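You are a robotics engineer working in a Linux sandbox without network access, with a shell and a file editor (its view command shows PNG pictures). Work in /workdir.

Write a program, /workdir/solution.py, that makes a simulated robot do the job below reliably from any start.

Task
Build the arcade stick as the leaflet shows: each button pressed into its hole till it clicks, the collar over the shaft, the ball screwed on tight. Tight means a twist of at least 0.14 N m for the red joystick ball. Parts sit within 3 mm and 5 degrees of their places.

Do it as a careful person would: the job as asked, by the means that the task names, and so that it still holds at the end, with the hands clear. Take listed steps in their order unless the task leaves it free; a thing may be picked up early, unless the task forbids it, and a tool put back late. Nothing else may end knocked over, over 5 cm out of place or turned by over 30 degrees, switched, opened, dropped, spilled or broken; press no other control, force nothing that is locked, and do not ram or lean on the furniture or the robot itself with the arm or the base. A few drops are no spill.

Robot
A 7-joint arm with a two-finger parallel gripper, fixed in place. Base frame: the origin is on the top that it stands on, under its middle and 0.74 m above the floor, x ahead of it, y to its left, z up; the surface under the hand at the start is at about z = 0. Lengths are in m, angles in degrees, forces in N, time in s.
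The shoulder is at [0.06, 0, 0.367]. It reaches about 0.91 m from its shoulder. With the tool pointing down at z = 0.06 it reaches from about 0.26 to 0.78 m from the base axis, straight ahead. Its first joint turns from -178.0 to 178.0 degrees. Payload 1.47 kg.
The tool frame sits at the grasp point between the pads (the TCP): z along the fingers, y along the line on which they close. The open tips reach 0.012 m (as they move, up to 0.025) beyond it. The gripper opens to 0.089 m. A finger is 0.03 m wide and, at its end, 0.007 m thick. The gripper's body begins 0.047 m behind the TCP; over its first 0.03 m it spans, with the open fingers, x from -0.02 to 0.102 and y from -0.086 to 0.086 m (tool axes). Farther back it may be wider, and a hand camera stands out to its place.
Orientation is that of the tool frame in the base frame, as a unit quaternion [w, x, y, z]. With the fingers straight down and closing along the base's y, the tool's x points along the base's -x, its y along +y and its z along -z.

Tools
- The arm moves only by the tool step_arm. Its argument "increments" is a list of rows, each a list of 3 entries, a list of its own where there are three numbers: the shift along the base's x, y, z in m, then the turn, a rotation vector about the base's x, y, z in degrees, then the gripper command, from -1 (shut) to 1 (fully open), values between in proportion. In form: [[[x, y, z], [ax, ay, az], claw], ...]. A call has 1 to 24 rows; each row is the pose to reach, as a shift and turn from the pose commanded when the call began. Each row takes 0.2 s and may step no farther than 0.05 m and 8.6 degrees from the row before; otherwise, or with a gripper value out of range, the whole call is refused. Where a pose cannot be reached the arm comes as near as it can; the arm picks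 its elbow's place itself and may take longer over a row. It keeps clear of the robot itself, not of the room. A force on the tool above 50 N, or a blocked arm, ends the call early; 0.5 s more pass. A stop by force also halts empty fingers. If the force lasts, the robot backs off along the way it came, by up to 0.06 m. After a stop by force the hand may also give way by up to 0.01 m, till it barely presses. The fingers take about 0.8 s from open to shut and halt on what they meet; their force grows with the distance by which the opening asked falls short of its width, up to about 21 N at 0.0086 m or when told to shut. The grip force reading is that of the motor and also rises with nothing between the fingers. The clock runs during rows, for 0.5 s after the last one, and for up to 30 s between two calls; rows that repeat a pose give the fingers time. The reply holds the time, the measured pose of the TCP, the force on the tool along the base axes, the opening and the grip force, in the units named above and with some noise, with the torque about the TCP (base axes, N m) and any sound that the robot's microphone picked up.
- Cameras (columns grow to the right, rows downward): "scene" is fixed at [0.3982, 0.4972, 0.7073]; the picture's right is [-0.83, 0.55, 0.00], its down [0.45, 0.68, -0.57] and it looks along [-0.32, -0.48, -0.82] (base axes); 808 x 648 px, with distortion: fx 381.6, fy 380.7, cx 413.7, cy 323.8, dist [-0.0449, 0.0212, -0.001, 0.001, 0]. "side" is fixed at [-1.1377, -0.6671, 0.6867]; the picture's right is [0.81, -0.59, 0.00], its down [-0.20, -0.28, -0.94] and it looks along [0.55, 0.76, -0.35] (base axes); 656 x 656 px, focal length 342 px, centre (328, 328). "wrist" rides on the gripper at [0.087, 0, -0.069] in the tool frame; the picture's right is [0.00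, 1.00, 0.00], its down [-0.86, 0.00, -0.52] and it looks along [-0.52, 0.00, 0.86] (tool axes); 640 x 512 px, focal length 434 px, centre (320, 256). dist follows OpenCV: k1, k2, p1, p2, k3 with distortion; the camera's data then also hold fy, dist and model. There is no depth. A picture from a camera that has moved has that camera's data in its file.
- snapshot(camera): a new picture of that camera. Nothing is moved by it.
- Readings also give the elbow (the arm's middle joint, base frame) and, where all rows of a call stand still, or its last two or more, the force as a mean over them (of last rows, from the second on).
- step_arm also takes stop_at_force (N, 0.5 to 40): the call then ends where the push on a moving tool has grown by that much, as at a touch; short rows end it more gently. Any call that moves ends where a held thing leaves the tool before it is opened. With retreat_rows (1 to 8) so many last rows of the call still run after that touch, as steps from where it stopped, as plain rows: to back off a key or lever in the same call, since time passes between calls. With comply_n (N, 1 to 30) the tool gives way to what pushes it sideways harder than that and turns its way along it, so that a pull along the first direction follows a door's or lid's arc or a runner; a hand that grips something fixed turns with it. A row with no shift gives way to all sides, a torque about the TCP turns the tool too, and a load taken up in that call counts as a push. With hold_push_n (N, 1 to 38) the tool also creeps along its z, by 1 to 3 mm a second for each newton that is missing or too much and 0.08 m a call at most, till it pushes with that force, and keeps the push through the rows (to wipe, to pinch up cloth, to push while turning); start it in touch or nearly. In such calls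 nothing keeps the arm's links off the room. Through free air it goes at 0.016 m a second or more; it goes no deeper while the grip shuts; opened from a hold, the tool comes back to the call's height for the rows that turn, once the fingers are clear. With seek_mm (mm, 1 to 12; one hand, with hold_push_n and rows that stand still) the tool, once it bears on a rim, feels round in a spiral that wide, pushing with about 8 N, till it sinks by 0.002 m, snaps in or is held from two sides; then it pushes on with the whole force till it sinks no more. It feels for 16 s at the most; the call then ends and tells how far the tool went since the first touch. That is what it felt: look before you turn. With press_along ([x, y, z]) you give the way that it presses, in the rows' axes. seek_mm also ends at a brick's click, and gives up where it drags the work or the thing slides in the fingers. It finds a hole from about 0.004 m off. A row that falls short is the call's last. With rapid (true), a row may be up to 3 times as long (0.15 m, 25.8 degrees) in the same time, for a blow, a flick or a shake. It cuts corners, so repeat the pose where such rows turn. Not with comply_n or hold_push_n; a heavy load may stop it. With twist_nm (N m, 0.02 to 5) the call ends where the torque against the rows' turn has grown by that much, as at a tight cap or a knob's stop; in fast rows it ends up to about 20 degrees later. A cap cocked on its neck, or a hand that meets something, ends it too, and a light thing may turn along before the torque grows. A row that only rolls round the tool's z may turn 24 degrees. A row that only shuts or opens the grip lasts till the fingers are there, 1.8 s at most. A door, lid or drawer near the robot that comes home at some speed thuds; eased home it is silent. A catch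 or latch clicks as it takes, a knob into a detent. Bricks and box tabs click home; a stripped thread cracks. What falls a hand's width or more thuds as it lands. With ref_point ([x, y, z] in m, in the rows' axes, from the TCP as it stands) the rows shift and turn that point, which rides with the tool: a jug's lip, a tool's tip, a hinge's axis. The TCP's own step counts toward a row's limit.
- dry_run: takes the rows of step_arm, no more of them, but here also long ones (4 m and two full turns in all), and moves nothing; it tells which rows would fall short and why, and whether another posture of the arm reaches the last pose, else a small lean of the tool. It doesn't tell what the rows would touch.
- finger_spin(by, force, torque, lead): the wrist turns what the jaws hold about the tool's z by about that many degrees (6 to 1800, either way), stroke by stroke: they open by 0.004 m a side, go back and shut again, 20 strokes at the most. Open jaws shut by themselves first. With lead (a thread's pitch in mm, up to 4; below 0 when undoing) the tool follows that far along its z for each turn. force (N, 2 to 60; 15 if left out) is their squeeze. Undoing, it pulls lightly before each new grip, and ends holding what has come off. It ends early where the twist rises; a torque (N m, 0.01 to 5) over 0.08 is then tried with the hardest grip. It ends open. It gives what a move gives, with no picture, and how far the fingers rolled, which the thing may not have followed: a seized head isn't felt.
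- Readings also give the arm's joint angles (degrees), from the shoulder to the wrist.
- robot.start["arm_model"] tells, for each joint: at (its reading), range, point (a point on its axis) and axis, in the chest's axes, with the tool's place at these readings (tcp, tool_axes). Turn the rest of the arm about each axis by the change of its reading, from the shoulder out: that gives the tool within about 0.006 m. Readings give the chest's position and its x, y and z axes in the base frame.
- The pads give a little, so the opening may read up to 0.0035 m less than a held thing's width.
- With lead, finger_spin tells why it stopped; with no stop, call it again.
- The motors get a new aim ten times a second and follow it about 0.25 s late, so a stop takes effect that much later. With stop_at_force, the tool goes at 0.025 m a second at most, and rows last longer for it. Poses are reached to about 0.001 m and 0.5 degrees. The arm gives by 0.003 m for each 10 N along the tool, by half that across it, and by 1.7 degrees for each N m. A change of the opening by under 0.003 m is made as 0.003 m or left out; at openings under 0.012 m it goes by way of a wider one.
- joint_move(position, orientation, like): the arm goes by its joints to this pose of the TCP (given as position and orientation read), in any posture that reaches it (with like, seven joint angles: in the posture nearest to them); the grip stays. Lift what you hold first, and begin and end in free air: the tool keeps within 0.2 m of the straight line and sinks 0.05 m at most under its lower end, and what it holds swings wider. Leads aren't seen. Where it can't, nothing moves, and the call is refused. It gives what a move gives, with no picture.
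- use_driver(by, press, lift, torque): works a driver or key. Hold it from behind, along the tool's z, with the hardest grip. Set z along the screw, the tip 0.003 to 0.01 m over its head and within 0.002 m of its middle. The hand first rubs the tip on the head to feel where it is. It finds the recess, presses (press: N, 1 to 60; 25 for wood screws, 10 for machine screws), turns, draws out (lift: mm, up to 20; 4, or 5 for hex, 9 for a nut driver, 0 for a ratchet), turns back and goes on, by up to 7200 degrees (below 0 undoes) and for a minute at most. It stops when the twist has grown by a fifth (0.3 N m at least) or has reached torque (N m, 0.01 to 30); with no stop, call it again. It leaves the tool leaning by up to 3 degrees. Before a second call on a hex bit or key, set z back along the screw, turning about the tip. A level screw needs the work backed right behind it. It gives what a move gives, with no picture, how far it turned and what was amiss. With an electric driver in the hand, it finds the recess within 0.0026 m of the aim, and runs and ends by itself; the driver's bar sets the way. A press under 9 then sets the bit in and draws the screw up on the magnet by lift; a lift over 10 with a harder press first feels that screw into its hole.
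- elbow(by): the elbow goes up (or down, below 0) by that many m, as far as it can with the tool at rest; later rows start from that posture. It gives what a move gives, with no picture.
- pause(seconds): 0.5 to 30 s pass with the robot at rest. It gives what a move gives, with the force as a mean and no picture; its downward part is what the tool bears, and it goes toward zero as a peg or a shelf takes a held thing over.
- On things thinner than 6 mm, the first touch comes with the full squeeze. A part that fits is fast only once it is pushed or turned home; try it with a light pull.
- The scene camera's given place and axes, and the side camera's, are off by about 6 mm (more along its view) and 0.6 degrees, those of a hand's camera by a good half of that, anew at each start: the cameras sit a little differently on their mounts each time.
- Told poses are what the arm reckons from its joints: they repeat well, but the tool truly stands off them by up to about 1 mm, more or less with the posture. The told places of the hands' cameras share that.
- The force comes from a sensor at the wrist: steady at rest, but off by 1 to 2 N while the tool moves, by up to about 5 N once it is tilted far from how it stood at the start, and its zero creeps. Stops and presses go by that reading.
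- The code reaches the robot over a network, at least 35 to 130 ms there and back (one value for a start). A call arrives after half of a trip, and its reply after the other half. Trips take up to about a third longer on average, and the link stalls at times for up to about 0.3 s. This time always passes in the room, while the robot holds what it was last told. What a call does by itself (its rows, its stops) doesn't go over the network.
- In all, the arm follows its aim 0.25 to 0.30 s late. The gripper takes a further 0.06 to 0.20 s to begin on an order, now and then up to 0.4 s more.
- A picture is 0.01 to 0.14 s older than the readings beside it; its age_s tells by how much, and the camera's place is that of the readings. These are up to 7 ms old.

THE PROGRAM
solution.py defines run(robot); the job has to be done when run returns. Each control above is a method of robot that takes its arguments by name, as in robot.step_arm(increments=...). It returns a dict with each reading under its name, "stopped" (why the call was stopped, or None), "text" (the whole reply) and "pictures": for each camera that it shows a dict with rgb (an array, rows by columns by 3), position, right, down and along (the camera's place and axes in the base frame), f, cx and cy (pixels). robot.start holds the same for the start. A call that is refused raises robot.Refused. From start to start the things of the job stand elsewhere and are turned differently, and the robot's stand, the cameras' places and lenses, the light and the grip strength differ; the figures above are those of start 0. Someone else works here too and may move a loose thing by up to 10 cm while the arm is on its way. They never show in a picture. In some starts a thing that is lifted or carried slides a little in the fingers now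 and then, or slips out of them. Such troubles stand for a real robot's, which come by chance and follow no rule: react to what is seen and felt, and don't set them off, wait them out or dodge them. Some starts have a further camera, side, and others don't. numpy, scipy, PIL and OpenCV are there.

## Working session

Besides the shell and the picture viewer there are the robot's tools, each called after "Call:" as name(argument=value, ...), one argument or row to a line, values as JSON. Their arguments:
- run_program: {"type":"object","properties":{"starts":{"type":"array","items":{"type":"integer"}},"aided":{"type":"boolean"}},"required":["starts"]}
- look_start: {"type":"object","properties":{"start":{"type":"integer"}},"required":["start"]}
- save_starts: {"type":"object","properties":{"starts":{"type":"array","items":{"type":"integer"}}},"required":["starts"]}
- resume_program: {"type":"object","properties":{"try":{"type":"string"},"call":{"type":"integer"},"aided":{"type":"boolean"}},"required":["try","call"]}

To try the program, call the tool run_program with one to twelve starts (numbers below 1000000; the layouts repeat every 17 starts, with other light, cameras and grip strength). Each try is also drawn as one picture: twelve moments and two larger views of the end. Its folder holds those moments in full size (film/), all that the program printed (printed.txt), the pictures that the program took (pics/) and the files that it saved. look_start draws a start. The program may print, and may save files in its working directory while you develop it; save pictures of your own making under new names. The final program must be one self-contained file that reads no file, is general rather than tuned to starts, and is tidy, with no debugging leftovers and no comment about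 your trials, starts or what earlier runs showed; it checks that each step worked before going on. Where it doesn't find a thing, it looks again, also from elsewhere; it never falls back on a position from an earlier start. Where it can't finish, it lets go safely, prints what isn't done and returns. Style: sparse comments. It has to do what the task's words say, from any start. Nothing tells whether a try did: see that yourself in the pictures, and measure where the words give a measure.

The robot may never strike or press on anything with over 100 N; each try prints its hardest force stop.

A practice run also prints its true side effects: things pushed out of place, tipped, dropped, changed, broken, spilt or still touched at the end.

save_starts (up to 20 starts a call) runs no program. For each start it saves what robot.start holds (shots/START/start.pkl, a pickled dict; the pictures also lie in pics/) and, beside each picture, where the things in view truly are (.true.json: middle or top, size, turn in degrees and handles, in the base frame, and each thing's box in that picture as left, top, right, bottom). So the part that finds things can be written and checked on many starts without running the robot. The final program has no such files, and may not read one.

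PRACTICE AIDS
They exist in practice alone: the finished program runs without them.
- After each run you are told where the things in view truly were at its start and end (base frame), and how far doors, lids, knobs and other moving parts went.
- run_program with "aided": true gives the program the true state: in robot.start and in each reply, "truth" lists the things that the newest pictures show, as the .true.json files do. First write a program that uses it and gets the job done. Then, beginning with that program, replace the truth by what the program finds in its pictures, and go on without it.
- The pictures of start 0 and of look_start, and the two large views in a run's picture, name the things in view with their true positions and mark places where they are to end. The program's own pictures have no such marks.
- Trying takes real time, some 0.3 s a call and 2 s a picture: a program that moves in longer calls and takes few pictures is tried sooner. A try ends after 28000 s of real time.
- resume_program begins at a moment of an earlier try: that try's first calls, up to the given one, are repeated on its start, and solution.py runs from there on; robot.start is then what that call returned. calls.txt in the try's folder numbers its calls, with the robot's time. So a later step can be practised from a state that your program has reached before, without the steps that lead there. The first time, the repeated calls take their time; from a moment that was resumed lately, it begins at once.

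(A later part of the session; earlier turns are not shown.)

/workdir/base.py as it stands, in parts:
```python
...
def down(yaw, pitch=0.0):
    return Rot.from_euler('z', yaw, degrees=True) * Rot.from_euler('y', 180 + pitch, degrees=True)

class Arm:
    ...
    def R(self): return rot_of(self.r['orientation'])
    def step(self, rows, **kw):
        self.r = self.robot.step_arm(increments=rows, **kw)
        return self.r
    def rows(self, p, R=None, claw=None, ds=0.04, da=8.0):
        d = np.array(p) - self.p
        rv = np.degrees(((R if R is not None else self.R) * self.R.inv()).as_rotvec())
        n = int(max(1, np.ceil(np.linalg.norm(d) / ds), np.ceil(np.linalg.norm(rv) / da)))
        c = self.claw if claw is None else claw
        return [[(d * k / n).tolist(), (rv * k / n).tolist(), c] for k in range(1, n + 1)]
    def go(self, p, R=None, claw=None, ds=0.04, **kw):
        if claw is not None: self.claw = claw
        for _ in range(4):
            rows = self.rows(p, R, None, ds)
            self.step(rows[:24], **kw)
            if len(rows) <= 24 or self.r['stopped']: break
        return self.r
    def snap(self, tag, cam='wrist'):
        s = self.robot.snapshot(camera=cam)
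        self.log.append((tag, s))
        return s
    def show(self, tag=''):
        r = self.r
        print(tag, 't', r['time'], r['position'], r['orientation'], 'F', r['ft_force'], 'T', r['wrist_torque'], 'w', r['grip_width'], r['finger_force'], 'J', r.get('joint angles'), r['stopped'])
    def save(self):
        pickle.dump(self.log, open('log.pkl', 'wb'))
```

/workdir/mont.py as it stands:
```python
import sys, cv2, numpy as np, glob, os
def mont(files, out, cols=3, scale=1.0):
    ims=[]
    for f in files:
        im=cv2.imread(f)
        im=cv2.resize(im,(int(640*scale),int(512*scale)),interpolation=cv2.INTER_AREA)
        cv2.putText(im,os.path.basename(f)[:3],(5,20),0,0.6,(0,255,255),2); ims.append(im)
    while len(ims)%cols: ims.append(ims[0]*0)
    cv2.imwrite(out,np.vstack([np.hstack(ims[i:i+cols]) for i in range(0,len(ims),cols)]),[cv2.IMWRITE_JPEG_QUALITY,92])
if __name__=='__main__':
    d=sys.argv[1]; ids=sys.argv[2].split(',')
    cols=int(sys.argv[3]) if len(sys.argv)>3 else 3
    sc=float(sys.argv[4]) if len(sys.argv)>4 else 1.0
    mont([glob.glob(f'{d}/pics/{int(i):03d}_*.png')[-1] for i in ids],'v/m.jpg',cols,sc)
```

Call:
run_program(
  starts=[9],
  aided=true,
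)

```text
start 9: the program ran to its end; ended at 40 s after 51 calls; force stops 0; side effects: none; picture: runs/005_start9/film.png
truly, at the start (base frame, m): arcade stick case middle [0.356, 0.23, 0.041], turned -91.0 degrees; white dust collar middle [0.378, 0.455, 0.013], turned -86.0 degrees; red joystick ball middle [0.374, 0.527, 0.022], turned -86.0 degrees; large red snap-in button middle [0.264, 0.52, 0.02], turned -86.0 degrees; large blue snap-in button middle [0.323, 0.452, 0.02], turned -86.0 degrees; large green snap-in button middle [0.28, 0.012, 0.02], turned -100.0 degrees; large red snap-in button middle [0.268, 0.448, 0.02], turned -86.0 degrees; large blue snap-in button middle [0.319, 0.523, 0.02], turned -86.0 degrees; large green snap-in button middle [0.268, -0.059, 0.02], turned -100.0 degrees; small yellow snap-in button middle [0.377, -0.065, 0.02], turned -31.0 degrees; small white snap-in button middle [0.322, -0.069, 0.02], turned -100.0 degrees; arcade stick leaflet middle [0.582, 0.209, 0.133], turned -88.0 degrees; button tray middle [0.328, -0.033, 0.006], turned -100.0 degrees; stick parts tray middle [0.321, 0.488, 0.007], turned -86.0 degrees
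truly, at the end (base frame, m): arcade stick case middle [0.356, 0.23, 0.041], turned -91.0 degrees; white dust collar middle [0.378, 0.455, 0.013], turned -86.0 degrees; red joystick ball middle [0.374, 0.527, 0.022], turned -86.0 degrees; large red snap-in button middle [0.264, 0.52, 0.02], turned -86.0 degrees; large blue snap-in button middle [0.323, 0.452, 0.02], turned -86.0 degrees; large green snap-in button middle [0.28, 0.012, 0.02], turned -100.0 degrees; large red snap-in button middle [0.268, 0.448, 0.02], turned -86.0 degrees; large blue snap-in button middle [0.319, 0.523, 0.02], turned -86.0 degrees; large green snap-in button middle [0.268, -0.059, 0.02], turned -100.0 degrees; small yellow snap-in button middle [0.411, 0.173, 0.042], turned -36.0 degrees; small white snap-in button middle [0.322, -0.069, 0.02], turned -100.0 degrees; arcade stick leaflet middle [0.582, 0.209, 0.133], turned -88.0 degrees; button tray middle [0.328, -0.033, 0.006], turned -100.0 degrees; stick parts tray middle [0.321, 0.488, 0.007], turned -86.0 degrees
line, as far along as the tool got
push t 28.5 [0.4122, 0.1735, 0.0821] [0.0, 0.001, 1.0, -0.001] F [-0.6, -0.5, 3.0] T [-0.05, 0.02, 0.01] w 0.0 22.2 J [154.2, -27.0, -134.3, 141.4, -46.8, 26.6, -119.6] None
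push t 29.3 [0.4123, 0.1735, 0.0822] [0.0, 0.001, 1.0, -0.001] F [0.0, -0.6, 2.7] T [-0.04, 0.03, 0.02] w 0.0 22.2 J [154.3, -27.0, -134.3, 141.4, -46.8, 26.7, -119.6] None
push t 30.1 [0.4123, 0.1735, 0.0821] [0.0, 0.001, 1.0, -0.001] F [-1.4, -1.3, 6.9] T [-0.08, 0.06, 0.02] w 0.0 21.5 J [154.3, -27.1, -134.2, 141.4, -46.8, 26.8, -119.6] None
push t 30.9 [0.4122, 0.1735, 0.0821] [0.0, 0.001, 1.0, -0.002] F [-2.4, -1.9, 10.0] T [-0.09, 0.1, 0.01] w 0.0 22.0 J [154.3, -27.1, -134.2, 141.4, -46.8, 26.8, -119.6] None
push t 31.7 [0.4122, 0.1735, 0.082] [0.0, 0.001, 1.0, -0.002] F [-3.5, -2.5, 13.6] T [-0.09, 0.14, 0.01] w 0.0 22.3 J [154.3, -27.1, -134.2, 141.3, -46.9, 26.9, -119.6] None
push t 32.5 [0.4122, 0.1736, 0.082] [0.0, 0.001, 1.0, -0.002] F [-4.3, -2.8, 16.3] T [-0.13, 0.15, 0.0] w 0.0 22.0 J [154.3, -27.1, -134.2, 141.3, -46.9, 27.0, -119.5] None
push t 33.3 [0.4122, 0.1736, 0.082] [0.0, 0.001, 1.0, -0.003] F [-5.1, -3.7, 19.3] T [-0.12, 0.19, -0.01] w 0.0 22.7 J [154.3, -27.2, -134.2, 141.3, -46.9, 27.0, -119.5] None
push t 34.1 [0.4123, 0.1738, 0.082] [-0.001, 0.001, 1.0, -0.003] F [-5.7, -4.2, 22.3] T [-0.14, 0.21, -0.01] w 0.0 22.0 J [154.4, -27.2, -134.2, 141.2, -47.0, 27.1, -119.4] None
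push t 34.9 [0.4123, 0.1739, 0.082] [-0.001, 0.0, 1.0, -0.003] F [-6.8, -4.7, 25.6] T [-0.17, 0.25, -0.01] w 0.0 21.8 J [154.4, -27.3, -134.2, 141.1, -47.0, 27.2, -119.4] None
push t 35.7 [0.4123, 0.1739, 0.082] [0.0, 0.0, 1.0, -0.003] F [-6.4, -4.7, 28.6] T [-0.19, 0.24, -0.01] w 0.0 22.3 J [153.4, -27.8, -133.2, 141.1, -48.3, 27.6, -118.5] None
push t 36.5 [0.4124, 0.174, 0.0819] [0.0, 0.001, 1.0, -0.003] F [-7.2, -5.5, 31.8] T [-0.19, 0.27, 0.0] w 0.0 22.6 J [153.3, -27.8, -133.2, 141.0, -48.3, 27.6, -118.5] None
push t 37.3 [0.4125, 0.1741, 0.0819] [0.0, 0.001, 1.0, -0.003] F [-7.9, -6.1, 34.5] T [-0.22, 0.31, 0.0] w 0.0 22.1 J [153.4, -27.9, -133.2, 141.0, -48.3, 27.7, -118.4] None
push t 38.1 [0.4127, 0.1741, 0.0817] [0.0, 0.0, 1.0, -0.003] F [-8.8, -6.6, 37.4] T [-0.22, 0.33, 0.0] w 0.0 22.3 J [153.4, -27.9, -133.2, 140.9, -48.3, 27.8, -118.5] None
push t 38.9 [0.4127, 0.1742, 0.0817] [0.0, 0.0, 1.0, -0.004] F [-9.0, -6.8, 39.3] T [-0.24, 0.34, 0.02] w 0.0 22.0 J [153.4, -28.0, -133.2, 140.9, -48.3, 27.9, -118.4] None
[([0.411, 0.173, 0.042], 0)]
```

```bash
cd /workdir; head -62 runs/005_start9/printed.txt | cut -c1-220 | sed 's/J \[.*\]//' ; ls runs/005_start9/pics/*wrist.png | xargs -n1 basename | tr '\n' ' '
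```

```text
fast t 2.1 [0.3764, -0.0652, 0.1499] [-0.001, -0.001, 1.0, 0.001] F [0.0, 0.0, 0.0] T [-0.02, 0.0, 0.0] w 0.05 0.1  None
hold t 2.9 [0.3767, -0.0652, 0.1499] [0.0, 0.0, 1.0, 0.0] F [-0.2, 0.0, 0.1] T [0.0, -0.03, 0.0] w 0.05 0.0  None
hold t 3.7 [0.3768, -0.0651, 0.15] [0.0, 0.0, 1.0, 0.0] F [-0.1, -0.1, 0.2] T [0.0, -0.01, 0.0] w 0.05 0.0  None
hold t 4.5 [0.3768, -0.0652, 0.15] [0.0, 0.0, 1.0, 0.0] F [-0.2, -0.1, 0.1] T [0.01, -0.02, 0.0] w 0.05 0.0  None
[ 0.0867 -0.0003 -0.0692] [-5.172e-01 -2.000e-04  8.559e-01]
above t 7.6 [0.377, -0.0649, 0.075] [0.0, 0.0, 1.0, 0.0] F [-0.2, 0.0, 0.3] T [-0.01, -0.02, 0.01] w 0.05 0.1  None
[ 0.0866 -0.0007 -0.0692] [-5.167e-01 -1.000e-04  8.562e-01]
down t 9.3 [0.3768, -0.0652, 0.0479] [0.0, 0.0, 1.0, 0.0] F [-0.2, 0.1, 0.6] T [-0.01, -0.03, 0.01] w 0.05 0.0  None
shut t 10.6 [0.3768, -0.065, 0.0488] [0.0, 0.0, 1.0, 0.0] F [-0.4, -0.1, 0.3] T [0.0, -0.06, 0.01] w 0.0275 28.5  None
time: 10.6
position: [0.3768, -0.065, 0.0488]
orientation: [0.0, 0.0, 1.0, 0.0]
ft_force: [-0.4, -0.1, 0.3]
mean force: [-0.38, -0.06, 0.9]
wrist_torque: [0.0, -0.06, 0.01]
grip_width: 0.0275
finger_force: 28.5
joint angles: [119.1, -25.4, -143.4, 151.4, -63.1, 16.6, -145.0]
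elbow: [0.167, -0.128, 0.6138]
joints allow a turn about the tool's z of: [360.0, -40.0]
chest position: [-0.0001, 0.0, 0.3669]
chest axes: [[1.0, 0.0, 0.0], [0.0, 1.0, 0.0], [0.0, 0.0, 1.0]]
lift t 11.9 [0.3775, -0.0647, 0.1502] [-0.001, 0.0, 1.0, 0.001] F [0.1, 0.0, 0.5] T [0.01, 0.01, 0.01] w 0.0275 27.8  None
[([0.377, -0.065, 0.122], 1), ([0.435, -0.225, -0.124], 0), ([0.445, -0.22, -0.145], 0)]
over t 15.8 [0.4127, 0.1727, 0.1302] [-0.002, -0.002, 1.0, 0.002] F [-0.1, 0.0, 0.4] T [0.0, -0.02, 0.01] w 0.0275 28.3  None
over t 18.4 [0.4121, 0.1732, 0.0949] [-0.001, -0.003, 1.0, 0.002] F [0.2, 0.1, 0.1] T [-0.02, 0.04, 0.0] w 0.0275 28.3  None
[([0.412, 0.173, 0.067], 1)]
ins t 19.3 [0.4111, 0.1732, 0.0905] [0.001, 0.002, 1.0, -0.001] F [-2.4, 1.1, 3.7] T [0.02, 0.08, -0.01] w 0.0275 28.0  None
ins t 20.1 [0.4113, 0.1729, 0.0875] [-0.003, 0.0, 1.0, 0.001] F [-3.8, 2.5, 1.9] T [0.12, 0.17, -0.01] w 0.0275 28.5  None
ins t 20.9 [0.4111, 0.173, 0.0854] [0.0, -0.002, 1.0, 0.001] F [-3.9, 1.3, 1.4] T [0.07, 0.17, 0.0] w 0.0275 27.7  None
ins t 22.0 [0.4112, 0.1729, 0.0841] [0.001, 0.001, 1.0, 0.0] F [-3.0, 1.8, 0.1] T [0.06, 0.13, 0.0] w 0.0275 27.9  stopped in row 1: the force on the tool changed by as
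time: 22.0
position: [0.4112, 0.1729, 0.0841]
orientation: [0.001, 0.001, 1.0, 0.0]
ft_force: [-3.0, 1.8, 0.1]
wrist_torque: [0.06, 0.13, 0.0]
grip_width: 0.0275
finger_force: 27.9
joint angles: [153.8, -26.3, -133.8, 142.0, -46.1, 26.3, -120.1]
elbow: [0.2221, -0.0379, 0.6141]
joints allow a turn about the tool's z of: [310.0, -70.0]
chest position: [-0.0001, 0.0, 0.3669]
chest axes: [[1.0, 0.0, 0.0], [0.0, 1.0, 0.0], [0.0, 0.0, 1.0]]
stopped in row 1: the force on the tool changed by as much as was asked; the commanded pose now lies on the row's line, as far along as the tool got
[([0.411, 0.173, 0.056], 1)]
open t 23.3 [0.4135, 0.1722, 0.0852] [0.001, 0.002, 1.0, 0.0] F [0.2, 0.2, 0.2] T [-0.03, 0.04, 0.01] w 0.0405 0.0  None
[([0.411, 0.172, 0.044], 0), ([0.435, -0.225, -0.124], 0)]
[([0.411, 0.172, 0.044], 0)]
shut t 25.6 [0.4118, 0.1725, 0.1102] [0.001, -0.003, 1.0, 0.0] F [0.0, 0.1, 0.3] T [-0.02, 0.0, 0.01] w 0.0 20.7  None
touch t 27.7 [0.4124, 0.1736, 0.0824] [0.0, 0.001, 1.0, -0.001] F [0.1, 0.1, 0.3] T [-0.02, 0.03, 0.01] w 0.0 20.5  stopped in row 2: the force on the tool changed by a
time: 27.7
position: [0.4124, 0.1736, 0.0824]
orientation: [0.0, 0.001, 1.0, -0.001]
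ft_force: [0.1, 0.1, 0.3]
wrist_torque: [-0.02, 0.03, 0.01]
grip_width: 0.0
finger_force: 20.5
joint angles: [154.2, -27.0, -134.2, 141.4, -46.6, 26.7, -119.7]
elbow: [0.2252, -0.038, 0.611]
joints allow a turn about the tool's z of: [310.0, -70.0]
chest position: [-0.0001, 0.0, 0.3669]
chest axes: [[1.0, 0.0, 0.0], [0.0, 1.0, 0.0], [0.0, 0.0, 1.0]]
000_wrist.png 005_wrist.png 010_wrist.png 012_wrist.png 014_wrist.png 017_wrist.png 021_wrist.png 026_wrist.png 031_wrist.png 034_wrist.png 036_wrist.png 038_wrist.png 058_wrist.png 
```

```bash
cd /workdir; sed -n 62,80p runs/005_start9/printed.txt | cut -c1-220 | sed 's/J \[.*\]//'; python3 mont.py runs/005_start9 12,17,26,31,36,58
```

```text
chest axes: [[1.0, 0.0, 0.0], [0.0, 1.0, 0.0], [0.0, 0.0, 1.0]]
heard: snap
stopped in row 2: the force on the tool changed by as much as was asked; the commanded pose now lies on the row's line, as far along as the tool got
push t 28.5 [0.4122, 0.1735, 0.0821] [0.0, 0.001, 1.0, -0.001] F [-0.6, -0.5, 3.0] T [-0.05, 0.02, 0.01] w 0.0 22.2  None
push t 29.3 [0.4123, 0.1735, 0.0822] [0.0, 0.001, 1.0, -0.001] F [0.0, -0.6, 2.7] T [-0.04, 0.03, 0.02] w 0.0 22.2  None
push t 30.1 [0.4123, 0.1735, 0.0821] [0.0, 0.001, 1.0, -0.001] F [-1.4, -1.3, 6.9] T [-0.08, 0.06, 0.02] w 0.0 21.5  None
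push t 30.9 [0.4122, 0.1735, 0.0821] [0.0, 0.001, 1.0, -0.002] F [-2.4, -1.9, 10.0] T [-0.09, 0.1, 0.01] w 0.0 22.0  None
push t 31.7 [0.4122, 0.1735, 0.082] [0.0, 0.001, 1.0, -0.002] F [-3.5, -2.5, 13.6] T [-0.09, 0.14, 0.01] w 0.0 22.3  None
push t 32.5 [0.4122, 0.1736, 0.082] [0.0, 0.001, 1.0, -0.002] F [-4.3, -2.8, 16.3] T [-0.13, 0.15, 0.0] w 0.0 22.0  None
push t 33.3 [0.4122, 0.1736, 0.082] [0.0, 0.001, 1.0, -0.003] F [-5.1, -3.7, 19.3] T [-0.12, 0.19, -0.01] w 0.0 22.7  None
push t 34.1 [0.4123, 0.1738, 0.082] [-0.001, 0.001, 1.0, -0.003] F [-5.7, -4.2, 22.3] T [-0.14, 0.21, -0.01] w 0.0 22.0  None
push t 34.9 [0.4123, 0.1739, 0.082] [-0.001, 0.0, 1.0, -0.003] F [-6.8, -4.7, 25.6] T [-0.17, 0.25, -0.01] w 0.0 21.8  None
push t 35.7 [0.4123, 0.1739, 0.082] [0.0, 0.0, 1.0, -0.003] F [-6.4, -4.7, 28.6] T [-0.19, 0.24, -0.01] w 0.0 22.3  None
push t 36.5 [0.4124, 0.174, 0.0819] [0.0, 0.001, 1.0, -0.003] F [-7.2, -5.5, 31.8] T [-0.19, 0.27, 0.0] w 0.0 22.6  None
push t 37.3 [0.4125, 0.1741, 0.0819] [0.0, 0.001, 1.0, -0.003] F [-7.9, -6.1, 34.5] T [-0.22, 0.31, 0.0] w 0.0 22.1  None
push t 38.1 [0.4127, 0.1741, 0.0817] [0.0, 0.0, 1.0, -0.003] F [-8.8, -6.6, 37.4] T [-0.22, 0.33, 0.0] w 0.0 22.3  None
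push t 38.9 [0.4127, 0.1742, 0.0817] [0.0, 0.0, 1.0, -0.004] F [-9.0, -6.8, 39.3] T [-0.24, 0.34, 0.02] w 0.0 22.0  None
[([0.411, 0.173, 0.042], 0)]
```

View /workdir/v/m.jpg

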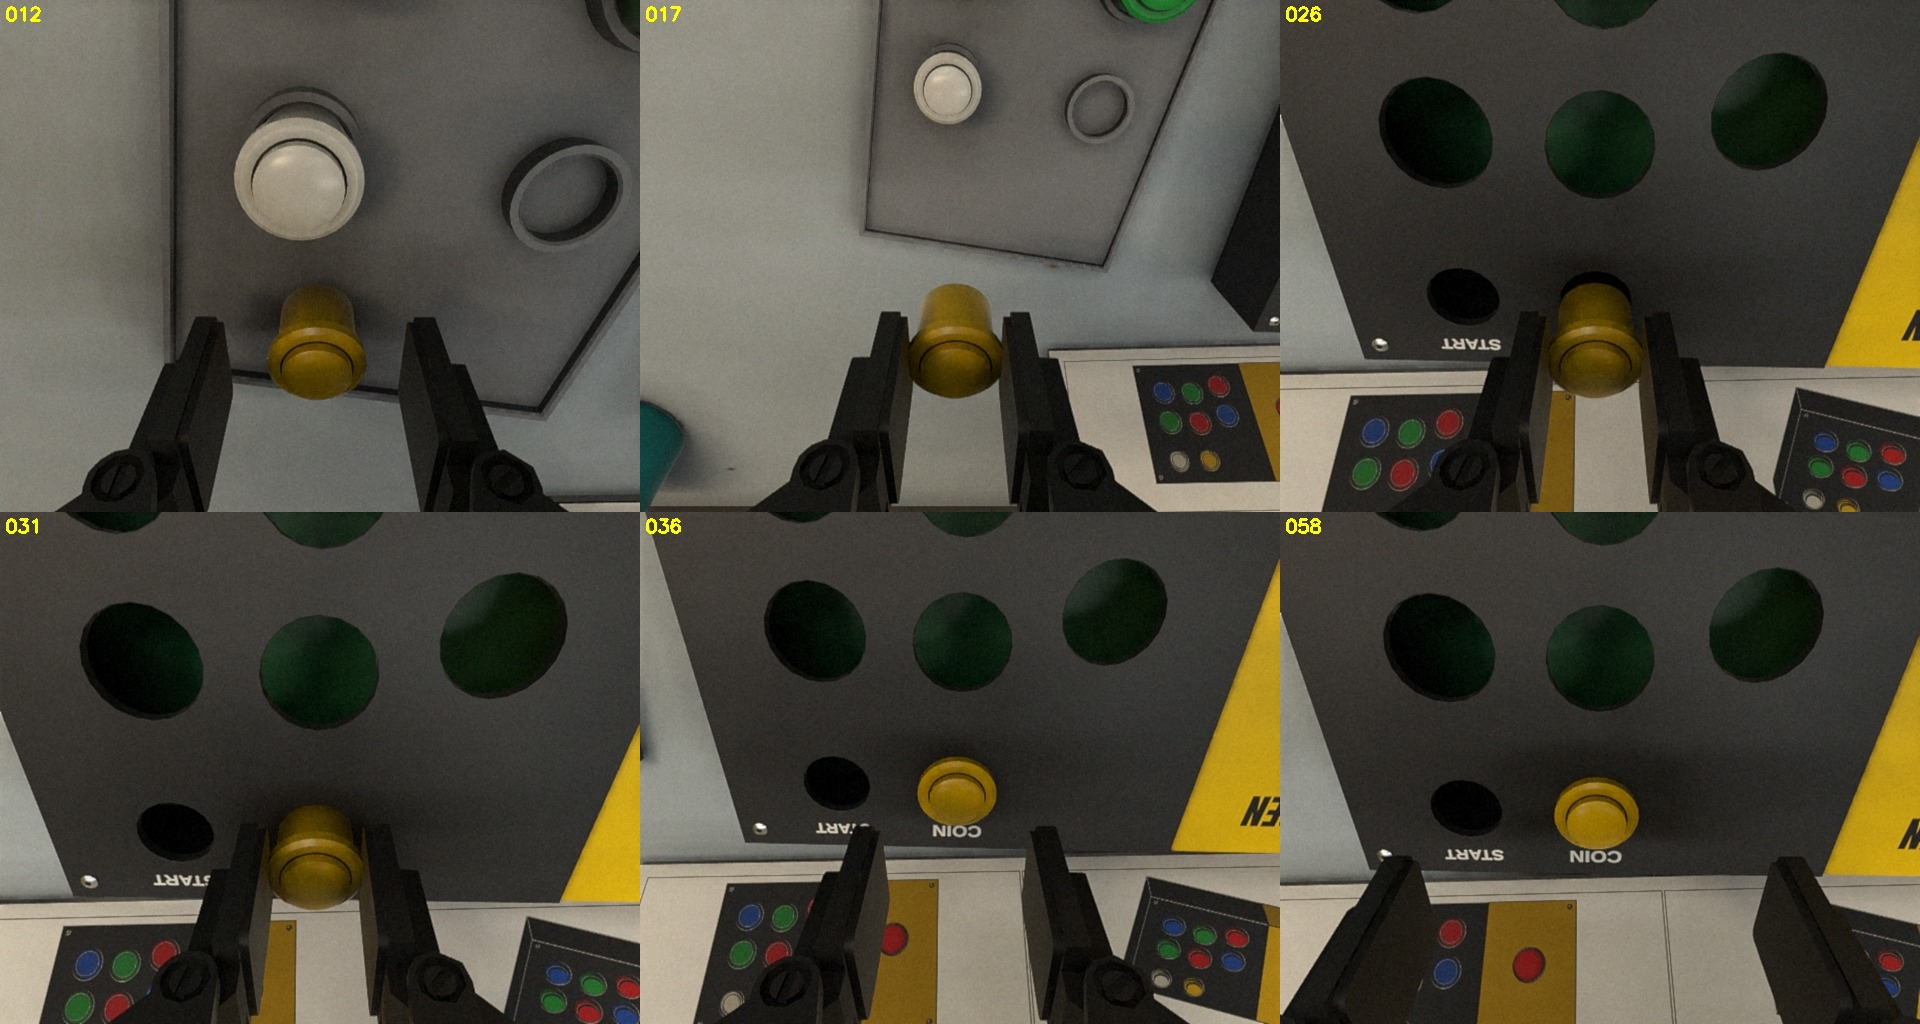

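```bash
cd /workdir; cat >> base.py <<'EOF'

def claw(w): return 2 * w / 0.089 - 1
def tr(r, name):
    return [(t['centre'], t['tilt'], t['yaw']) for t in r.get('truth', []) if name in t['name']]
def hold(a, n=3):
    a.step([[[0,0,0],[0,0,0],a.claw]] * n)
def goto(a, p, R=None, c=None):
    a.go(p, R, c); hold(a, 2); a.go(p, R); hold(a, 1)
def quat(R):
    q = R.as_quat(); return [q[3], q[0], q[1], q[2]]
def jm(a, p, R, like):
    try:
        a.r = a.robot.joint_move(position=list(map(float, p)), orientation=quat(R), like=like)
    except a.robot.Refused as e:
        print('refused', e)
def extra(r):
    return [l for l in r['text'].split('\n') if l.split(':')[0] not in ('time','position','orientation','ft_force','wrist_torque','grip_width','finger_force','joint angles','elbow','chest position','chest axes','mean force') and not l.startswith('joints allow')]
def dry(a, p, R):
    return a.robot.dry_run(increments=[a.rows(p, R)[-1]])['text'].replace('would fall short: row 1 (row 1: ', '')
EOF
cat base.py > solution.py; cat >> solution.py <<'EOF'

def run(robot):
    a = Arm(robot)
    jm(a, [0.36, 0, 0.25], down(180), [0, 0, 0, 150, 0, 30, 0]); a.show('A'); print(extra(a.r))
    for i in range(2):
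        goto(a, [0.33, 0.05, 0.15], down(180)); a.show('A'); 
        goto(a, [0.33, -0.05, 0.12], down(180)); a.show('A'); 
    a.snap('a')
    goto(a, [0.33, 0, 0.2], down(180))
    jm(a, [0.30, 0, 0.2], down(180), [-14, 20, 20, 144, 158, -18, -154]); a.show('B'); print(extra(a.r)); hold(a, 2); a.snap('b')
    for p in ([0.28, 0.0, 0.13], [0.24, 0.0, 0.12], [0.215, 0.0, 0.11], [0.215, 0, 0.09], [0.205, -0.085, 0.09], [0.26, 0.09, 0.13]):
        print(dry(a, p, down(180)))
        goto(a, p, down(180)); a.show('B'); a.snap('b')
    goto(a, [0.26, 0.0, 0.13], down(180)); a.show('B')
    for yaw in (180, 200, 160, 140, 120, 90, 60, 0):
        for x in (0.2, 0.22, 0.24, 0.26, 0.28, 0.30):
            t = dry(a, [x, 0, 0.045], down(yaw)); print(yaw, x, t[:100])
            if t.startswith('every'): break
    goto(a, [0.3, 0.0, 0.15], down(130)); a.show('B'); a.snap('b')
    goto(a, [0.3, 0.0, 0.15], down(80)); a.show('B'); a.snap('b')
    goto(a, [0.34, 0.0, 0.17], down(0)); a.show('B'); a.snap('b')
    goto(a, [0.37, 0.25, 0.13], down(0)); a.show('B'); a.snap('b')
    goto(a, [0.33, -0.25, 0.13], down(0)); a.show('B'); a.snap('b')
    a.save()
EOF
```

```text
(no output)
```

Call:
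run_program(
  starts=[2],
  aided=true,
)

```text
start 2: the program ran to its end; ended at 86 s after 109 calls; force stops 0; side effects: none; picture: runs/006_start2/film.png
truly, at the start (base frame, m): arcade stick case middle [0.265, 0.003, 0.041], turned -103.0 degrees; white dust collar middle [0.374, 0.252, 0.013], turned -91.0 degrees; red joystick ball middle [0.375, 0.324, 0.022], turned -91.0 degrees; large red snap-in button middle [0.265, 0.326, 0.02], turned -91.0 degrees; large blue snap-in button middle [0.319, 0.253, 0.02], turned -91.0 degrees; large green snap-in button middle [0.265, -0.209, 0.02], turned -90.0 degrees; large red snap-in button middle [0.264, 0.254, 0.02], turned -91.0 degrees; large blue snap-in button middle [0.32, 0.325, 0.02], turned -91.0 degrees; large green snap-in button middle [0.265, -0.281, 0.02], turned -90.0 degrees; small yellow snap-in button middle [0.372, -0.275, 0.02], turned 2.0 degrees; small white snap-in button middle [0.32, -0.281, 0.02], turned -90.0 degrees; arcade stick leaflet middle [0.543, -0.022, 0.133], turned -87.0 degrees; button tray middle [0.32, -0.245, 0.006], turned -90.0 degrees
truly, at the end (base frame, m): arcade stick case middle [0.265, 0.003, 0.041], turned -103.0 degrees; white dust collar middle [0.374, 0.252, 0.013], turned -91.0 degrees; red joystick ball middle [0.375, 0.324, 0.022], turned -91.0 degrees; large red snap-in button middle [0.265, 0.326, 0.02], turned -91.0 degrees; large blue snap-in button middle [0.319, 0.253, 0.02], turned -91.0 degrees; large green snap-in button middle [0.265, -0.209, 0.02], turned -90.0 degrees; large red snap-in button middle [0.264, 0.254, 0.02], turned -91.0 degrees; large blue snap-in button middle [0.32, 0.325, 0.02],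 turned -91.0 degrees; large green snap-in button middle [0.265, -0.281, 0.02], turned -90.0 degrees; small yellow snap-in button middle [0.372, -0.275, 0.02], turned 2.0 degrees; small white snap-in button middle [0.32, -0.281, 0.02], turned -90.0 degrees; button tray middle [0.32, -0.245, 0.006], turned -90.0 degrees; arcade stick leaflet middle [0.543, -0.022, 0.133], turned -87.0 degrees; folded yellow t-shirt middle [0.445, -0.42, -0.145], turned -91.0 degrees; mug middle [0.59, -0.53, 0.048], turned -50.0 degrees
1297] [-0.001, 1.0, 0.001, -0.002] F [-0.2, 0.1, 0.5] T [-0.02, -0.02, 0.0] w 0.0888 0.0 J [-77.5, 14.8, 89.0, 156.2, 146.9, -27.7, -138.6] None
180 0.2 every row is in reach
200 0.2 the arm would meet the robot's body; short by 0.004 m and 1.0 degrees; no clear posture reaches the 
200 0.22 every row is in reach
160 0.2 every row is in reach
140 0.2 every row is in reach
120 0.2 the arm would meet the robot's body; short by 0.01 m and 6.0 degrees; no clear posture reaches the l
120 0.22 every row is in reach
90 0.2 the arm would meet the robot's body; short by 0.029 m and 25.0 degrees; no clear posture reaches the
90 0.22 the arm would meet the robot's body; short by 0.016 m and 15.0 degrees; no clear posture reaches the
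90 0.24 every row is in reach
60 0.2 the arm would meet the robot's body; short by 0.041 m and 48.0 degrees; no clear posture reaches the
60 0.22 the arm would meet the robot's body; short by 0.026 m and 33.0 degrees; another posture of the arm r
60 0.24 every row is in reach
0 0.2 the arm would meet the robot's body; short by 0.076 m and 131.0 degrees; no clear posture reaches th
0 0.22 the arm would meet the robot's body; short by 0.067 m and 128.0 degrees; no clear posture reaches th
0 0.24 the arm would meet the robot's body; short by 0.059 m and 122.0 degrees; no clear posture reaches th
0 0.26 the arm would meet the robot's body; short by 0.055 m and 116.0 degrees; another posture of the arm 
0 0.28 the arm would meet the robot's body; short by 0.054 m and 112.0 degrees; another posture of the arm 
0 0.3 the arm would meet the robot's body; short by 0.055 m and 105.0 degrees; another posture of the arm 
B t 65.0 [0.3006, 0.0002, 0.1501] [0.0, 0.906, -0.423, 0.001] F [0.1, 0.2, 0.2] T [-0.04, 0.02, 0.0] w 0.0888 0.1 J [-64.0, 12.0, 71.8, 146.3, 157.9, -31.7, -103.4] None
B t 69.9 [0.3003, -0.0006, 0.1506] [0.0, -0.641, 0.767, 0.004] F [-0.6, 0.2, 0.1] T [-0.04, -0.09, 0.0] w 0.0888 0.0 J [-54.2, 8.9, 58.8, 145.2, 166.0, -31.2, -63.5] None
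B t 75.4 [0.3396, -0.0006, 0.1696] [0.003, 0.001, 1.0, -0.001] F [-0.3, 0.1, 0.1] T [-0.02, -0.04, 0.0] w 0.0888 0.1 J [-35.9, 9.8, 39.7, 136.9, 169.1, -35.8, 12.4] None
B t 80.2 [0.3701, 0.2506, 0.1304] [-0.001, 0.0, 1.0, 0.0] F [-0.2, -0.3, 0.6] T [0.04, -0.04, 0.0] w 0.0888 0.0 J [14.0, 35.1, 34.6, 110.8, 151.5, -42.9, 65.1] None
B t 86.2 [0.3299, -0.2497, 0.1299] [-0.001, 0.0, 1.0, -0.001] F [0.0, 0.1, 0.3] T [-0.03, 0.01, 0.0] w 0.0888 0.2 J [-68.1, 29.9, 33.8, 118.5, 153.7, -39.1, -17.0] None
```

```bash
cd /workdir; head -21 runs/006_start2/printed.txt | sed 's/F \[.*J/J/'; ls runs/006_start2/pics/*wrist.png | xargs -n1 basename | tr '\n' ' '; cat runs/006_start2/calls.txt | grep -B1 joint
```

```text
A t 3.7 [0.3596, -0.0001, 0.2499] [0.0, 1.0, -0.001, 0.001] J [0.2, -28.3, -0.1, 156.9, -0.1, 51.2, 0.2] None
[]
A t 7.7 [0.3302, 0.0505, 0.1501] [0.0, 1.0, 0.004, 0.0] J [5.4, -16.1, 6.1, 168.1, 3.7, 27.9, 7.7] None
A t 11.7 [0.3297, -0.0503, 0.1204] [0.0, 1.0, -0.001, 0.0] J [-5.4, -8.0, -5.9, 168.5, -2.3, 19.5, -8.9] None
A t 15.6 [0.3303, 0.0494, 0.15] [0.0, 1.0, -0.001, 0.0] J [5.3, -16.0, 6.0, 168.0, 3.6, 27.9, 7.9] None
A t 19.6 [0.3311, -0.0493, 0.1198] [0.001, 1.0, 0.0, -0.001] J [-5.3, -7.5, -5.6, 168.2, -2.6, 19.5, -8.4] None
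B t 27.8 [0.3001, -0.0, 0.1999] [-0.001, 1.0, 0.0, 0.0] J [-87.2, 31.3, 105.1, 147.5, 138.9, -49.5, -130.3] None
[]
every row is in reach
B t 32.9 [0.28, 0.0, 0.1294] [0.003, 1.0, 0.0, 0.0] J [-71.9, 24.9, 87.5, 155.1, 130.6, -34.2, -120.6] None
every row is in reach
B t 36.9 [0.2396, 0.0006, 0.12] [-0.001, 1.0, 0.0, 0.0] J [-81.7, 19.8, 97.8, 162.8, 134.0, -27.6, -120.9] None
the arm would meet the robot's body; short by 0.006 m and 0.0 degrees; another posture of the arm reaches the last pose)
B t 41.7 [0.2209, 0.0003, 0.112] [0.001, 1.0, 0.001, 0.0] J [-66.9, 1.4, 69.2, 161.2, 175.5, -18.4, -173.5] None
every row is in reach
B t 45.5 [0.215, -0.0, 0.09] [0.0, 1.0, 0.001, 0.0] J [-45.7, 7.3, 57.8, 164.1, 152.1, -13.5, -141.0] None
every row is in reach
B t 49.7 [0.2049, -0.085, 0.0899] [0.001, 1.0, 0.0, 0.0] J [-80.3, 10.3, 64.6, 163.4, 141.5, -15.2, -158.6] None
every row is in reach
B t 54.2 [0.26, 0.0903, 0.1307] [-0.002, 1.0, 0.0, 0.001] J [-42.4, 14.1, 76.8, 152.0, 149.8, -27.9, -118.9] None
B t 58.2 [0.2593, -0.0004, 0.1297] [-0.001, 1.0, 0.001, -0.002] J [-77.5, 14.8, 89.0, 156.2, 146.9, -27.7, -138.6] None
000_wrist.png 021_wrist.png 030_wrist.png 037_wrist.png 043_wrist.png 050_wrist.png 057_wrist.png 063_wrist.png 070_wrist.png 100_wrist.png 106_wrist.png 112_wrist.png 118_wrist.png 124_wrist.png 1 3.7 s joint_move
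--
22 23.6 s step_arm
23 27.8 s joint_move
```

View /workdir/runs/006_start2/film.png

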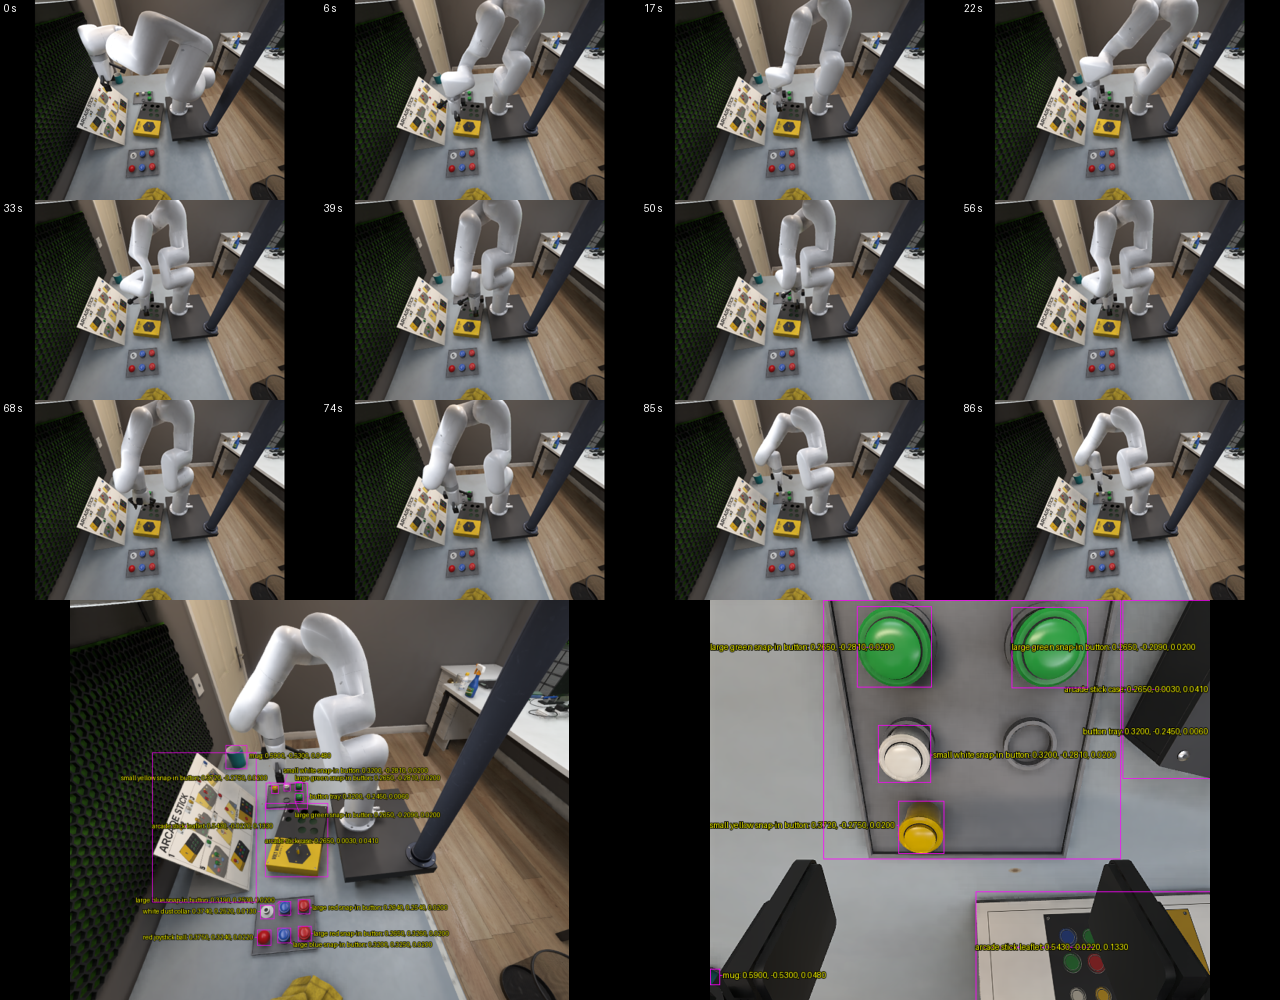

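```bash
cd /workdir; cat base.py > solution.py; cat >> solution.py <<'EOF'

def run(robot):
    a = Arm(robot)
    D = down(60)
    jm(a, [0.36, 0.3, 0.25], D, [30, 0, 0, 140, 0, 40, 150])
    c = np.array([0.356, 0.23, 0]); Rc = Rot.from_euler('z', -91, degrees=True)
    h = c + Rc.apply([-0.086, -0.010, 0]); print(h)
    b = np.array([0.378, 0.455, 0])
    goto(a, b + [0, 0, 0.09], D, claw(0.035)); a.snap('pre')
    goto(a, b + [0, 0, 0.036], D); a.show('down'); a.snap('down')
    a.claw = -1; hold(a, 1); a.show('shut')
    goto(a, b + [0, 0, 0.13], D); a.show('lift'); s = a.snap('lift'); print(tr(s, 'collar'))
    goto(a, h + [0, 0, 0.125], D); a.show('over'); s = a.snap('over'); print(tr(s, 'collar'))
    for z in np.arange(0.114, 0.075, -0.004):
        a.go(h + [0, 0, z], D, stop_at_force=6); a.show('ins'); print(extra(a.r))
        if a.r['stopped']: break
    s = a.snap('in'); print(tr(s, 'collar'))
    a.claw = claw(0.03); hold(a, 1); a.show('open')
    goto(a, h + [0, 0, 0.13], D, claw(0.05)); s = a.snap('up'); print(tr(s, 'collar'))
    b = np.array([0.374, 0.527, 0])
    goto(a, b + [0, 0, 0.13], D); 
    goto(a, b + [0, 0, 0.037], D); a.show('down'); a.snap('down')
    a.claw = -1; hold(a, 1); a.show('shut')
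    goto(a, b + [0, 0, 0.135], D); a.show('lift'); s = a.snap('lift'); print(tr(s, 'ball'))
    goto(a, h + [0, 0, 0.125], D); a.show('over'); s = a.snap('over'); print(tr(s, 'ball'))
    for z in np.arange(0.116, 0.095, -0.002):
        a.go(h + [0, 0, z], D, stop_at_force=4); a.show('ins'); print(extra(a.r))
        if a.r['stopped']: break
    s = a.snap('in'); print(tr(s, 'ball'))
    for i in range(3):
        a.r = robot.finger_spin(by=1080, force=20, torque=0.2, lead=1.0); a.show('spin'); print(extra(a.r), list(a.r))
        s = a.snap('spun'); print(tr(s, 'ball'), tr(s, 'case'))
        if 'twist' in a.r['text']: break
    a.claw = claw(0.05)
    goto(a, h + [0, 0, 0.16]); s = a.snap('up'); print(tr(s, 'ball'), tr(s, 'case'))
    a.save()
EOF
```

```text
(no output)
```

Call:
run_program(
  starts=[9],
  aided=true,
)

```text
start 9: the program ran to its end; ended at 218 s after 65 calls; force stops 0; side effects: none; picture: runs/007_start9/film.png
truly, at the start (base frame, m): arcade stick case middle [0.356, 0.23, 0.041], turned -91.0 degrees; white dust collar middle [0.378, 0.455, 0.013], turned -86.0 degrees; red joystick ball middle [0.374, 0.527, 0.022], turned -86.0 degrees; large red snap-in button middle [0.264, 0.52, 0.02], turned -86.0 degrees; large blue snap-in button middle [0.323, 0.452, 0.02], turned -86.0 degrees; large green snap-in button middle [0.28, 0.012, 0.02], turned -100.0 degrees; large red snap-in button middle [0.268, 0.448, 0.02], turned -86.0 degrees; large blue snap-in button middle [0.319, 0.523, 0.02], turned -86.0 degrees; large green snap-in button middle [0.268, -0.059, 0.02], turned -100.0 degrees; small yellow snap-in button middle [0.377, -0.065, 0.02], turned -31.0 degrees; small white snap-in button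 middle [0.322, -0.069, 0.02], turned -100.0 degrees; arcade stick leaflet middle [0.582, 0.209, 0.133], turned -88.0 degrees; button tray middle [0.328, -0.033, 0.006], turned -100.0 degrees; stick parts tray middle [0.321, 0.488, 0.007], turned -86.0 degrees
truly, at the end (base frame, m): arcade stick case middle [0.356, 0.23, 0.041], turned -91.0 degrees; white dust collar middle [0.347, 0.315, 0.057], turned -74.0 degrees; red joystick ball middle [0.346, 0.315, 0.092], turned -113.0 degrees; large red snap-in button middle [0.263, 0.52, 0.02], turned -87.0 degrees; large blue snap-in button middle [0.323, 0.451, 0.02], turned -87.0 degrees; large green snap-in button middle [0.28, 0.012, 0.02], turned -100.0 degrees; large red snap-in button middle [0.268, 0.448, 0.02], turned -87.0 degrees; large blue snap-in button middle [0.318, 0.523, 0.02], turned -87.0 degrees; large green snap-in button middle [0.268, -0.059, 0.02], turned -100.0 degrees; small yellow snap-in button middle [0.377, -0.065, 0.02], turned -31.0 degrees; small white snap-in button middle [0.322, -0.069, 0.02], turned -100.0 degrees; stick parts tray middle [0.32, 0.487, 0.007], turned -87.0 degrees; arcade stick leaflet middle [0.582, 0.209, 0.133], turned -88.0 degrees; button tray middle [0.328, -0.033, 0.006], turned -100.0 degrees; yellow t-shirt middle [0.299, 0.717, 0.032], its own corners (two of the hem, then the upper outer ends) [[0.294, 0.796, 0.001], [0.303, 0.724, 0.001], [0.201, 0.668, 0.001], [0.376, 0.772, 0.001]], the middle of its top edge [0.277, 0.633, 0.005], 20% lying open
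5.7, -25.1, 137.9, 13.7, 28.1, 157.6] None
[([0.347, 0.315, 0.109], 1, -86.0)]
ins t 50.9 [0.3473, 0.3159, 0.1161] [-0.001, -0.498, 0.867, -0.002] F [0.1, 0.0, 0.0] T [0.0, 0.03, 0.01] w 0.0343 27.7 J [73.6, 17.3, -24.3, 137.5, 15.1, 27.6, 157.1] None
[]
ins t 51.9 [0.3462, 0.316, 0.114] [-0.002, -0.499, 0.866, 0.001] F [-1.0, 2.5, -1.5] T [0.26, 0.02, 0.0] w 0.0343 27.6 J [73.1, 17.6, -23.8, 137.5, 15.8, 27.4, 156.4] stopped in row 1: the force on the tool changed by as much as was asked; the commanded pose now lies on the row's line, as far along as the tool got
["stopped in row 1: the force on the tool changed by as much as was asked; the commanded pose now lies on the row's line, as far along as the tool got"]
[([0.346, 0.315, 0.099], 0, -86.0)]
spin t 113.5 [0.346, 0.3153, 0.1126] [0.002, -0.257, 0.966, -0.002] F [0.0, 0.3, 0.2] T [-0.04, 0.02, 0.0] w 0.0508 0.1 J [93.6, 22.6, -42.9, 136.8, 30.9, 30.0, 175.7] None
['fingers rolled: 930.0', 'strokes: 6'] ['stopped', 'text', 'time', 'position', 'orientation', 'ft_force', 'mean force', 'wrist_torque', 'grip_width', 'finger_force', 'joint angles', 'elbow', 'chest position', 'chest axes', 'fingers rolled', 'strokes', 'truth', 'pictures']
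[([0.346, 0.315, 0.096], 0, 66.0)] [([0.356, 0.23, 0.041], 0, -91.0)]
spin t 176.2 [0.3468, 0.3156, 0.1102] [-0.006, -0.257, 0.966, 0.006] F [0.2, 0.0, 0.6] T [-0.01, 0.04, 0.0] w 0.0508 0.0 J [88.1, 21.7, -38.1, 136.5, 29.6, 29.6, 175.9] None
['fingers rolled: 900.0', 'strokes: 6'] ['stopped', 'text', 'time', 'position', 'orientation', 'ft_force', 'mean force', 'wrist_torque', 'grip_width', 'finger_force', 'joint angles', 'elbow', 'chest position', 'chest axes', 'fingers rolled', 'strokes', 'truth', 'pictures']
[([0.346, 0.315, 0.093], 0, -115.0)] [([0.356, 0.23, 0.041], 0, -91.0)]
spin t 214.2 [0.3465, 0.3157, 0.1097] [0.002, 0.716, -0.698, -0.005] F [0.1, -0.2, 0.3] T [0.03, 0.02, 0.0] w 0.0508 0.1 J [77.8, 19.2, -28.2, 137.2, 21.0, 27.5, 120.7] the twist at the wrist rose to the torque asked for
['fingers rolled: 309.0', 'strokes: 4', 'stopped: the twist at the wrist rose to the torque asked for'] ['stopped', 'text', 'time', 'position', 'orientation', 'ft_force', 'mean force', 'wrist_torque', 'grip_width', 'finger_force', 'joint angles', 'elbow', 'chest position', 'chest axes', 'fingers rolled', 'strokes', 'truth', 'pictures']
[([0.346, 0.315, 0.092], 0, -113.0)] [([0.356, 0.23, 0.041], 0, -91.0)]
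[([0.346, 0.315, 0.092], 0, -113.0)] [([0.356, 0.23, 0.041], 0, -91.0)]
```

```bash
cd /workdir; head -36 runs/007_start9/printed.txt | grep -v '^\[\]' | sed 's/J \[.*\]//' | cut -c1-170; ids=$(ls runs/007_start9/pics/*wrist.png | xargs -n1 basename | cut -c1-3 | tr '\n' ' '); echo $ids; python3 - <<'EOF'
import glob,sys
sys.path.insert(0,'.')
from mont import mont
f=sorted(glob.glob('runs/007_start9/pics/*wrist.png'))
mont([f[i] for i in (2,4,5,6,7,9,10,11,14)],'v/m.jpg',3,0.8)
EOF
```

```text
[0.34750243 0.31616143 0.        ]
down t 14.9 [0.378, 0.4549, 0.0363] [0.002, -0.499, 0.867, 0.001] F [0.0, 0.0, 0.2] T [0.0, 0.0, 0.01] w 0.0355 0.1  None
shut t 16.1 [0.378, 0.4549, 0.0362] [0.002, -0.499, 0.867, 0.001] F [0.0, 0.0, 0.1] T [0.0, 0.01, 0.01] w 0.018 27.7  None
lift t 19.9 [0.3782, 0.455, 0.1303] [-0.001, -0.502, 0.865, -0.003] F [-0.1, 0.0, -0.1] T [-0.01, -0.01, 0.0] w 0.0177 27.9  None
[([0.378, 0.455, 0.108], 1, -78.0)]
over t 24.2 [0.3471, 0.3162, 0.1252] [0.003, -0.499, 0.866, 0.002] F [-0.1, 0.2, 0.1] T [-0.03, -0.01, 0.01] w 0.0177 28.0  None
[([0.347, 0.316, 0.102], 0, -78.0)]
ins t 25.3 [0.3475, 0.316, 0.1134] [0.0, -0.499, 0.866, -0.003] F [0.2, 0.1, 0.3] T [-0.02, 0.03, 0.01] w 0.0177 27.8  None
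ins t 26.4 [0.3479, 0.3165, 0.1112] [-0.002, -0.503, 0.864, 0.001] F [0.0, -0.2, 0.5] T [-0.01, 0.05, 0.01] w 0.0177 27.8  stopped in row 1: the force on the tool changed
["stopped in row 1: the force on the tool changed by as much as was asked; the commanded pose now lies on the row's line, as far along as the tool got"]
[([0.348, 0.316, 0.089], 0, -78.0)]
open t 27.6 [0.3478, 0.3165, 0.1111] [-0.002, -0.503, 0.864, 0.001] F [0.2, -0.1, 0.2] T [0.0, 0.03, 0.01] w 0.0296 0.1  None
[([0.346, 0.316, 0.057], 0, -74.0)]
down t 40.2 [0.3736, 0.5274, 0.0374] [0.0, -0.498, 0.867, 0.001] F [0.1, 0.0, 0.5] T [-0.01, 0.02, 0.0] w 0.0496 0.0  None
shut t 41.5 [0.3737, 0.5275, 0.0377] [0.001, -0.498, 0.867, -0.003] F [0.4, -0.5, 0.9] T [-0.03, 0.01, 0.0] w 0.0343 27.6  None
lift t 45.4 [0.3741, 0.5267, 0.135] [0.0, -0.502, 0.865, 0.002] F [0.1, -0.1, -0.3] T [0.01, 0.01, 0.01] w 0.0343 28.4  None
[([0.374, 0.526, 0.119], 1, -86.0)]
over t 49.9 [0.3475, 0.3165, 0.125] [0.004, -0.502, 0.865, -0.001] F [0.1, 0.2, -0.2] T [-0.03, 0.03, 0.01] w 0.0343 28.0  None
[([0.347, 0.315, 0.109], 1, -86.0)]
ins t 50.9 [0.3473, 0.3159, 0.1161] [-0.001, -0.498, 0.867, -0.002] F [0.1, 0.0, 0.0] T [0.0, 0.03, 0.01] w 0.0343 27.7  None
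ins t 51.9 [0.3462, 0.316, 0.114] [-0.002, -0.499, 0.866, 0.001] F [-1.0, 2.5, -1.5] T [0.26, 0.02, 0.0] w 0.0343 27.6  stopped in row 1: the force on the tool changed by
["stopped in row 1: the force on the tool changed by as much as was asked; the commanded pose now lies on the row's line, as far along as the tool got"]
[([0.346, 0.315, 0.099], 0, -86.0)]
spin t 113.5 [0.346, 0.3153, 0.1126] [0.002, -0.257, 0.966, -0.002] F [0.0, 0.3, 0.2] T [-0.04, 0.02, 0.0] w 0.0508 0.1  None
['fingers rolled: 930.0', 'strokes: 6'] ['stopped', 'text', 'time', 'position', 'orientation', 'ft_force', 'mean force', 'wrist_torque', 'grip_width', 'finger_force', 'jo
[([0.346, 0.315, 0.096], 0, 66.0)] [([0.356, 0.23, 0.041], 0, -91.0)]
spin t 176.2 [0.3468, 0.3156, 0.1102] [-0.006, -0.257, 0.966, 0.006] F [0.2, 0.0, 0.6] T [-0.01, 0.04, 0.0] w 0.0508 0.0  None
['fingers rolled: 900.0', 'strokes: 6'] ['stopped', 'text', 'time', 'position', 'orientation', 'ft_force', 'mean force', 'wrist_torque', 'grip_width', 'finger_force', 'jo
[([0.346, 0.315, 0.093], 0, -115.0)] [([0.356, 0.23, 0.041], 0, -91.0)]
spin t 214.2 [0.3465, 0.3157, 0.1097] [0.002, 0.716, -0.698, -0.005] F [0.1, -0.2, 0.3] T [0.03, 0.02, 0.0] w 0.0508 0.1  the twist at the wrist rose to the torque asked 
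['fingers rolled: 309.0', 'strokes: 4', 'stopped: the twist at the wrist rose to the torque asked for'] ['stopped', 'text', 'time', 'position', 'orientation', 'ft_force',
[([0.346, 0.315, 0.092], 0, -113.0)] [([0.356, 0.23, 0.041], 0, -91.0)]
[([0.346, 0.315, 0.092], 0, -113.0)] [([0.356, 0.23, 0.041], 0, -91.0)]
000 007 013 020 026 029 036 047 054 060 063 066 069 072 077
```

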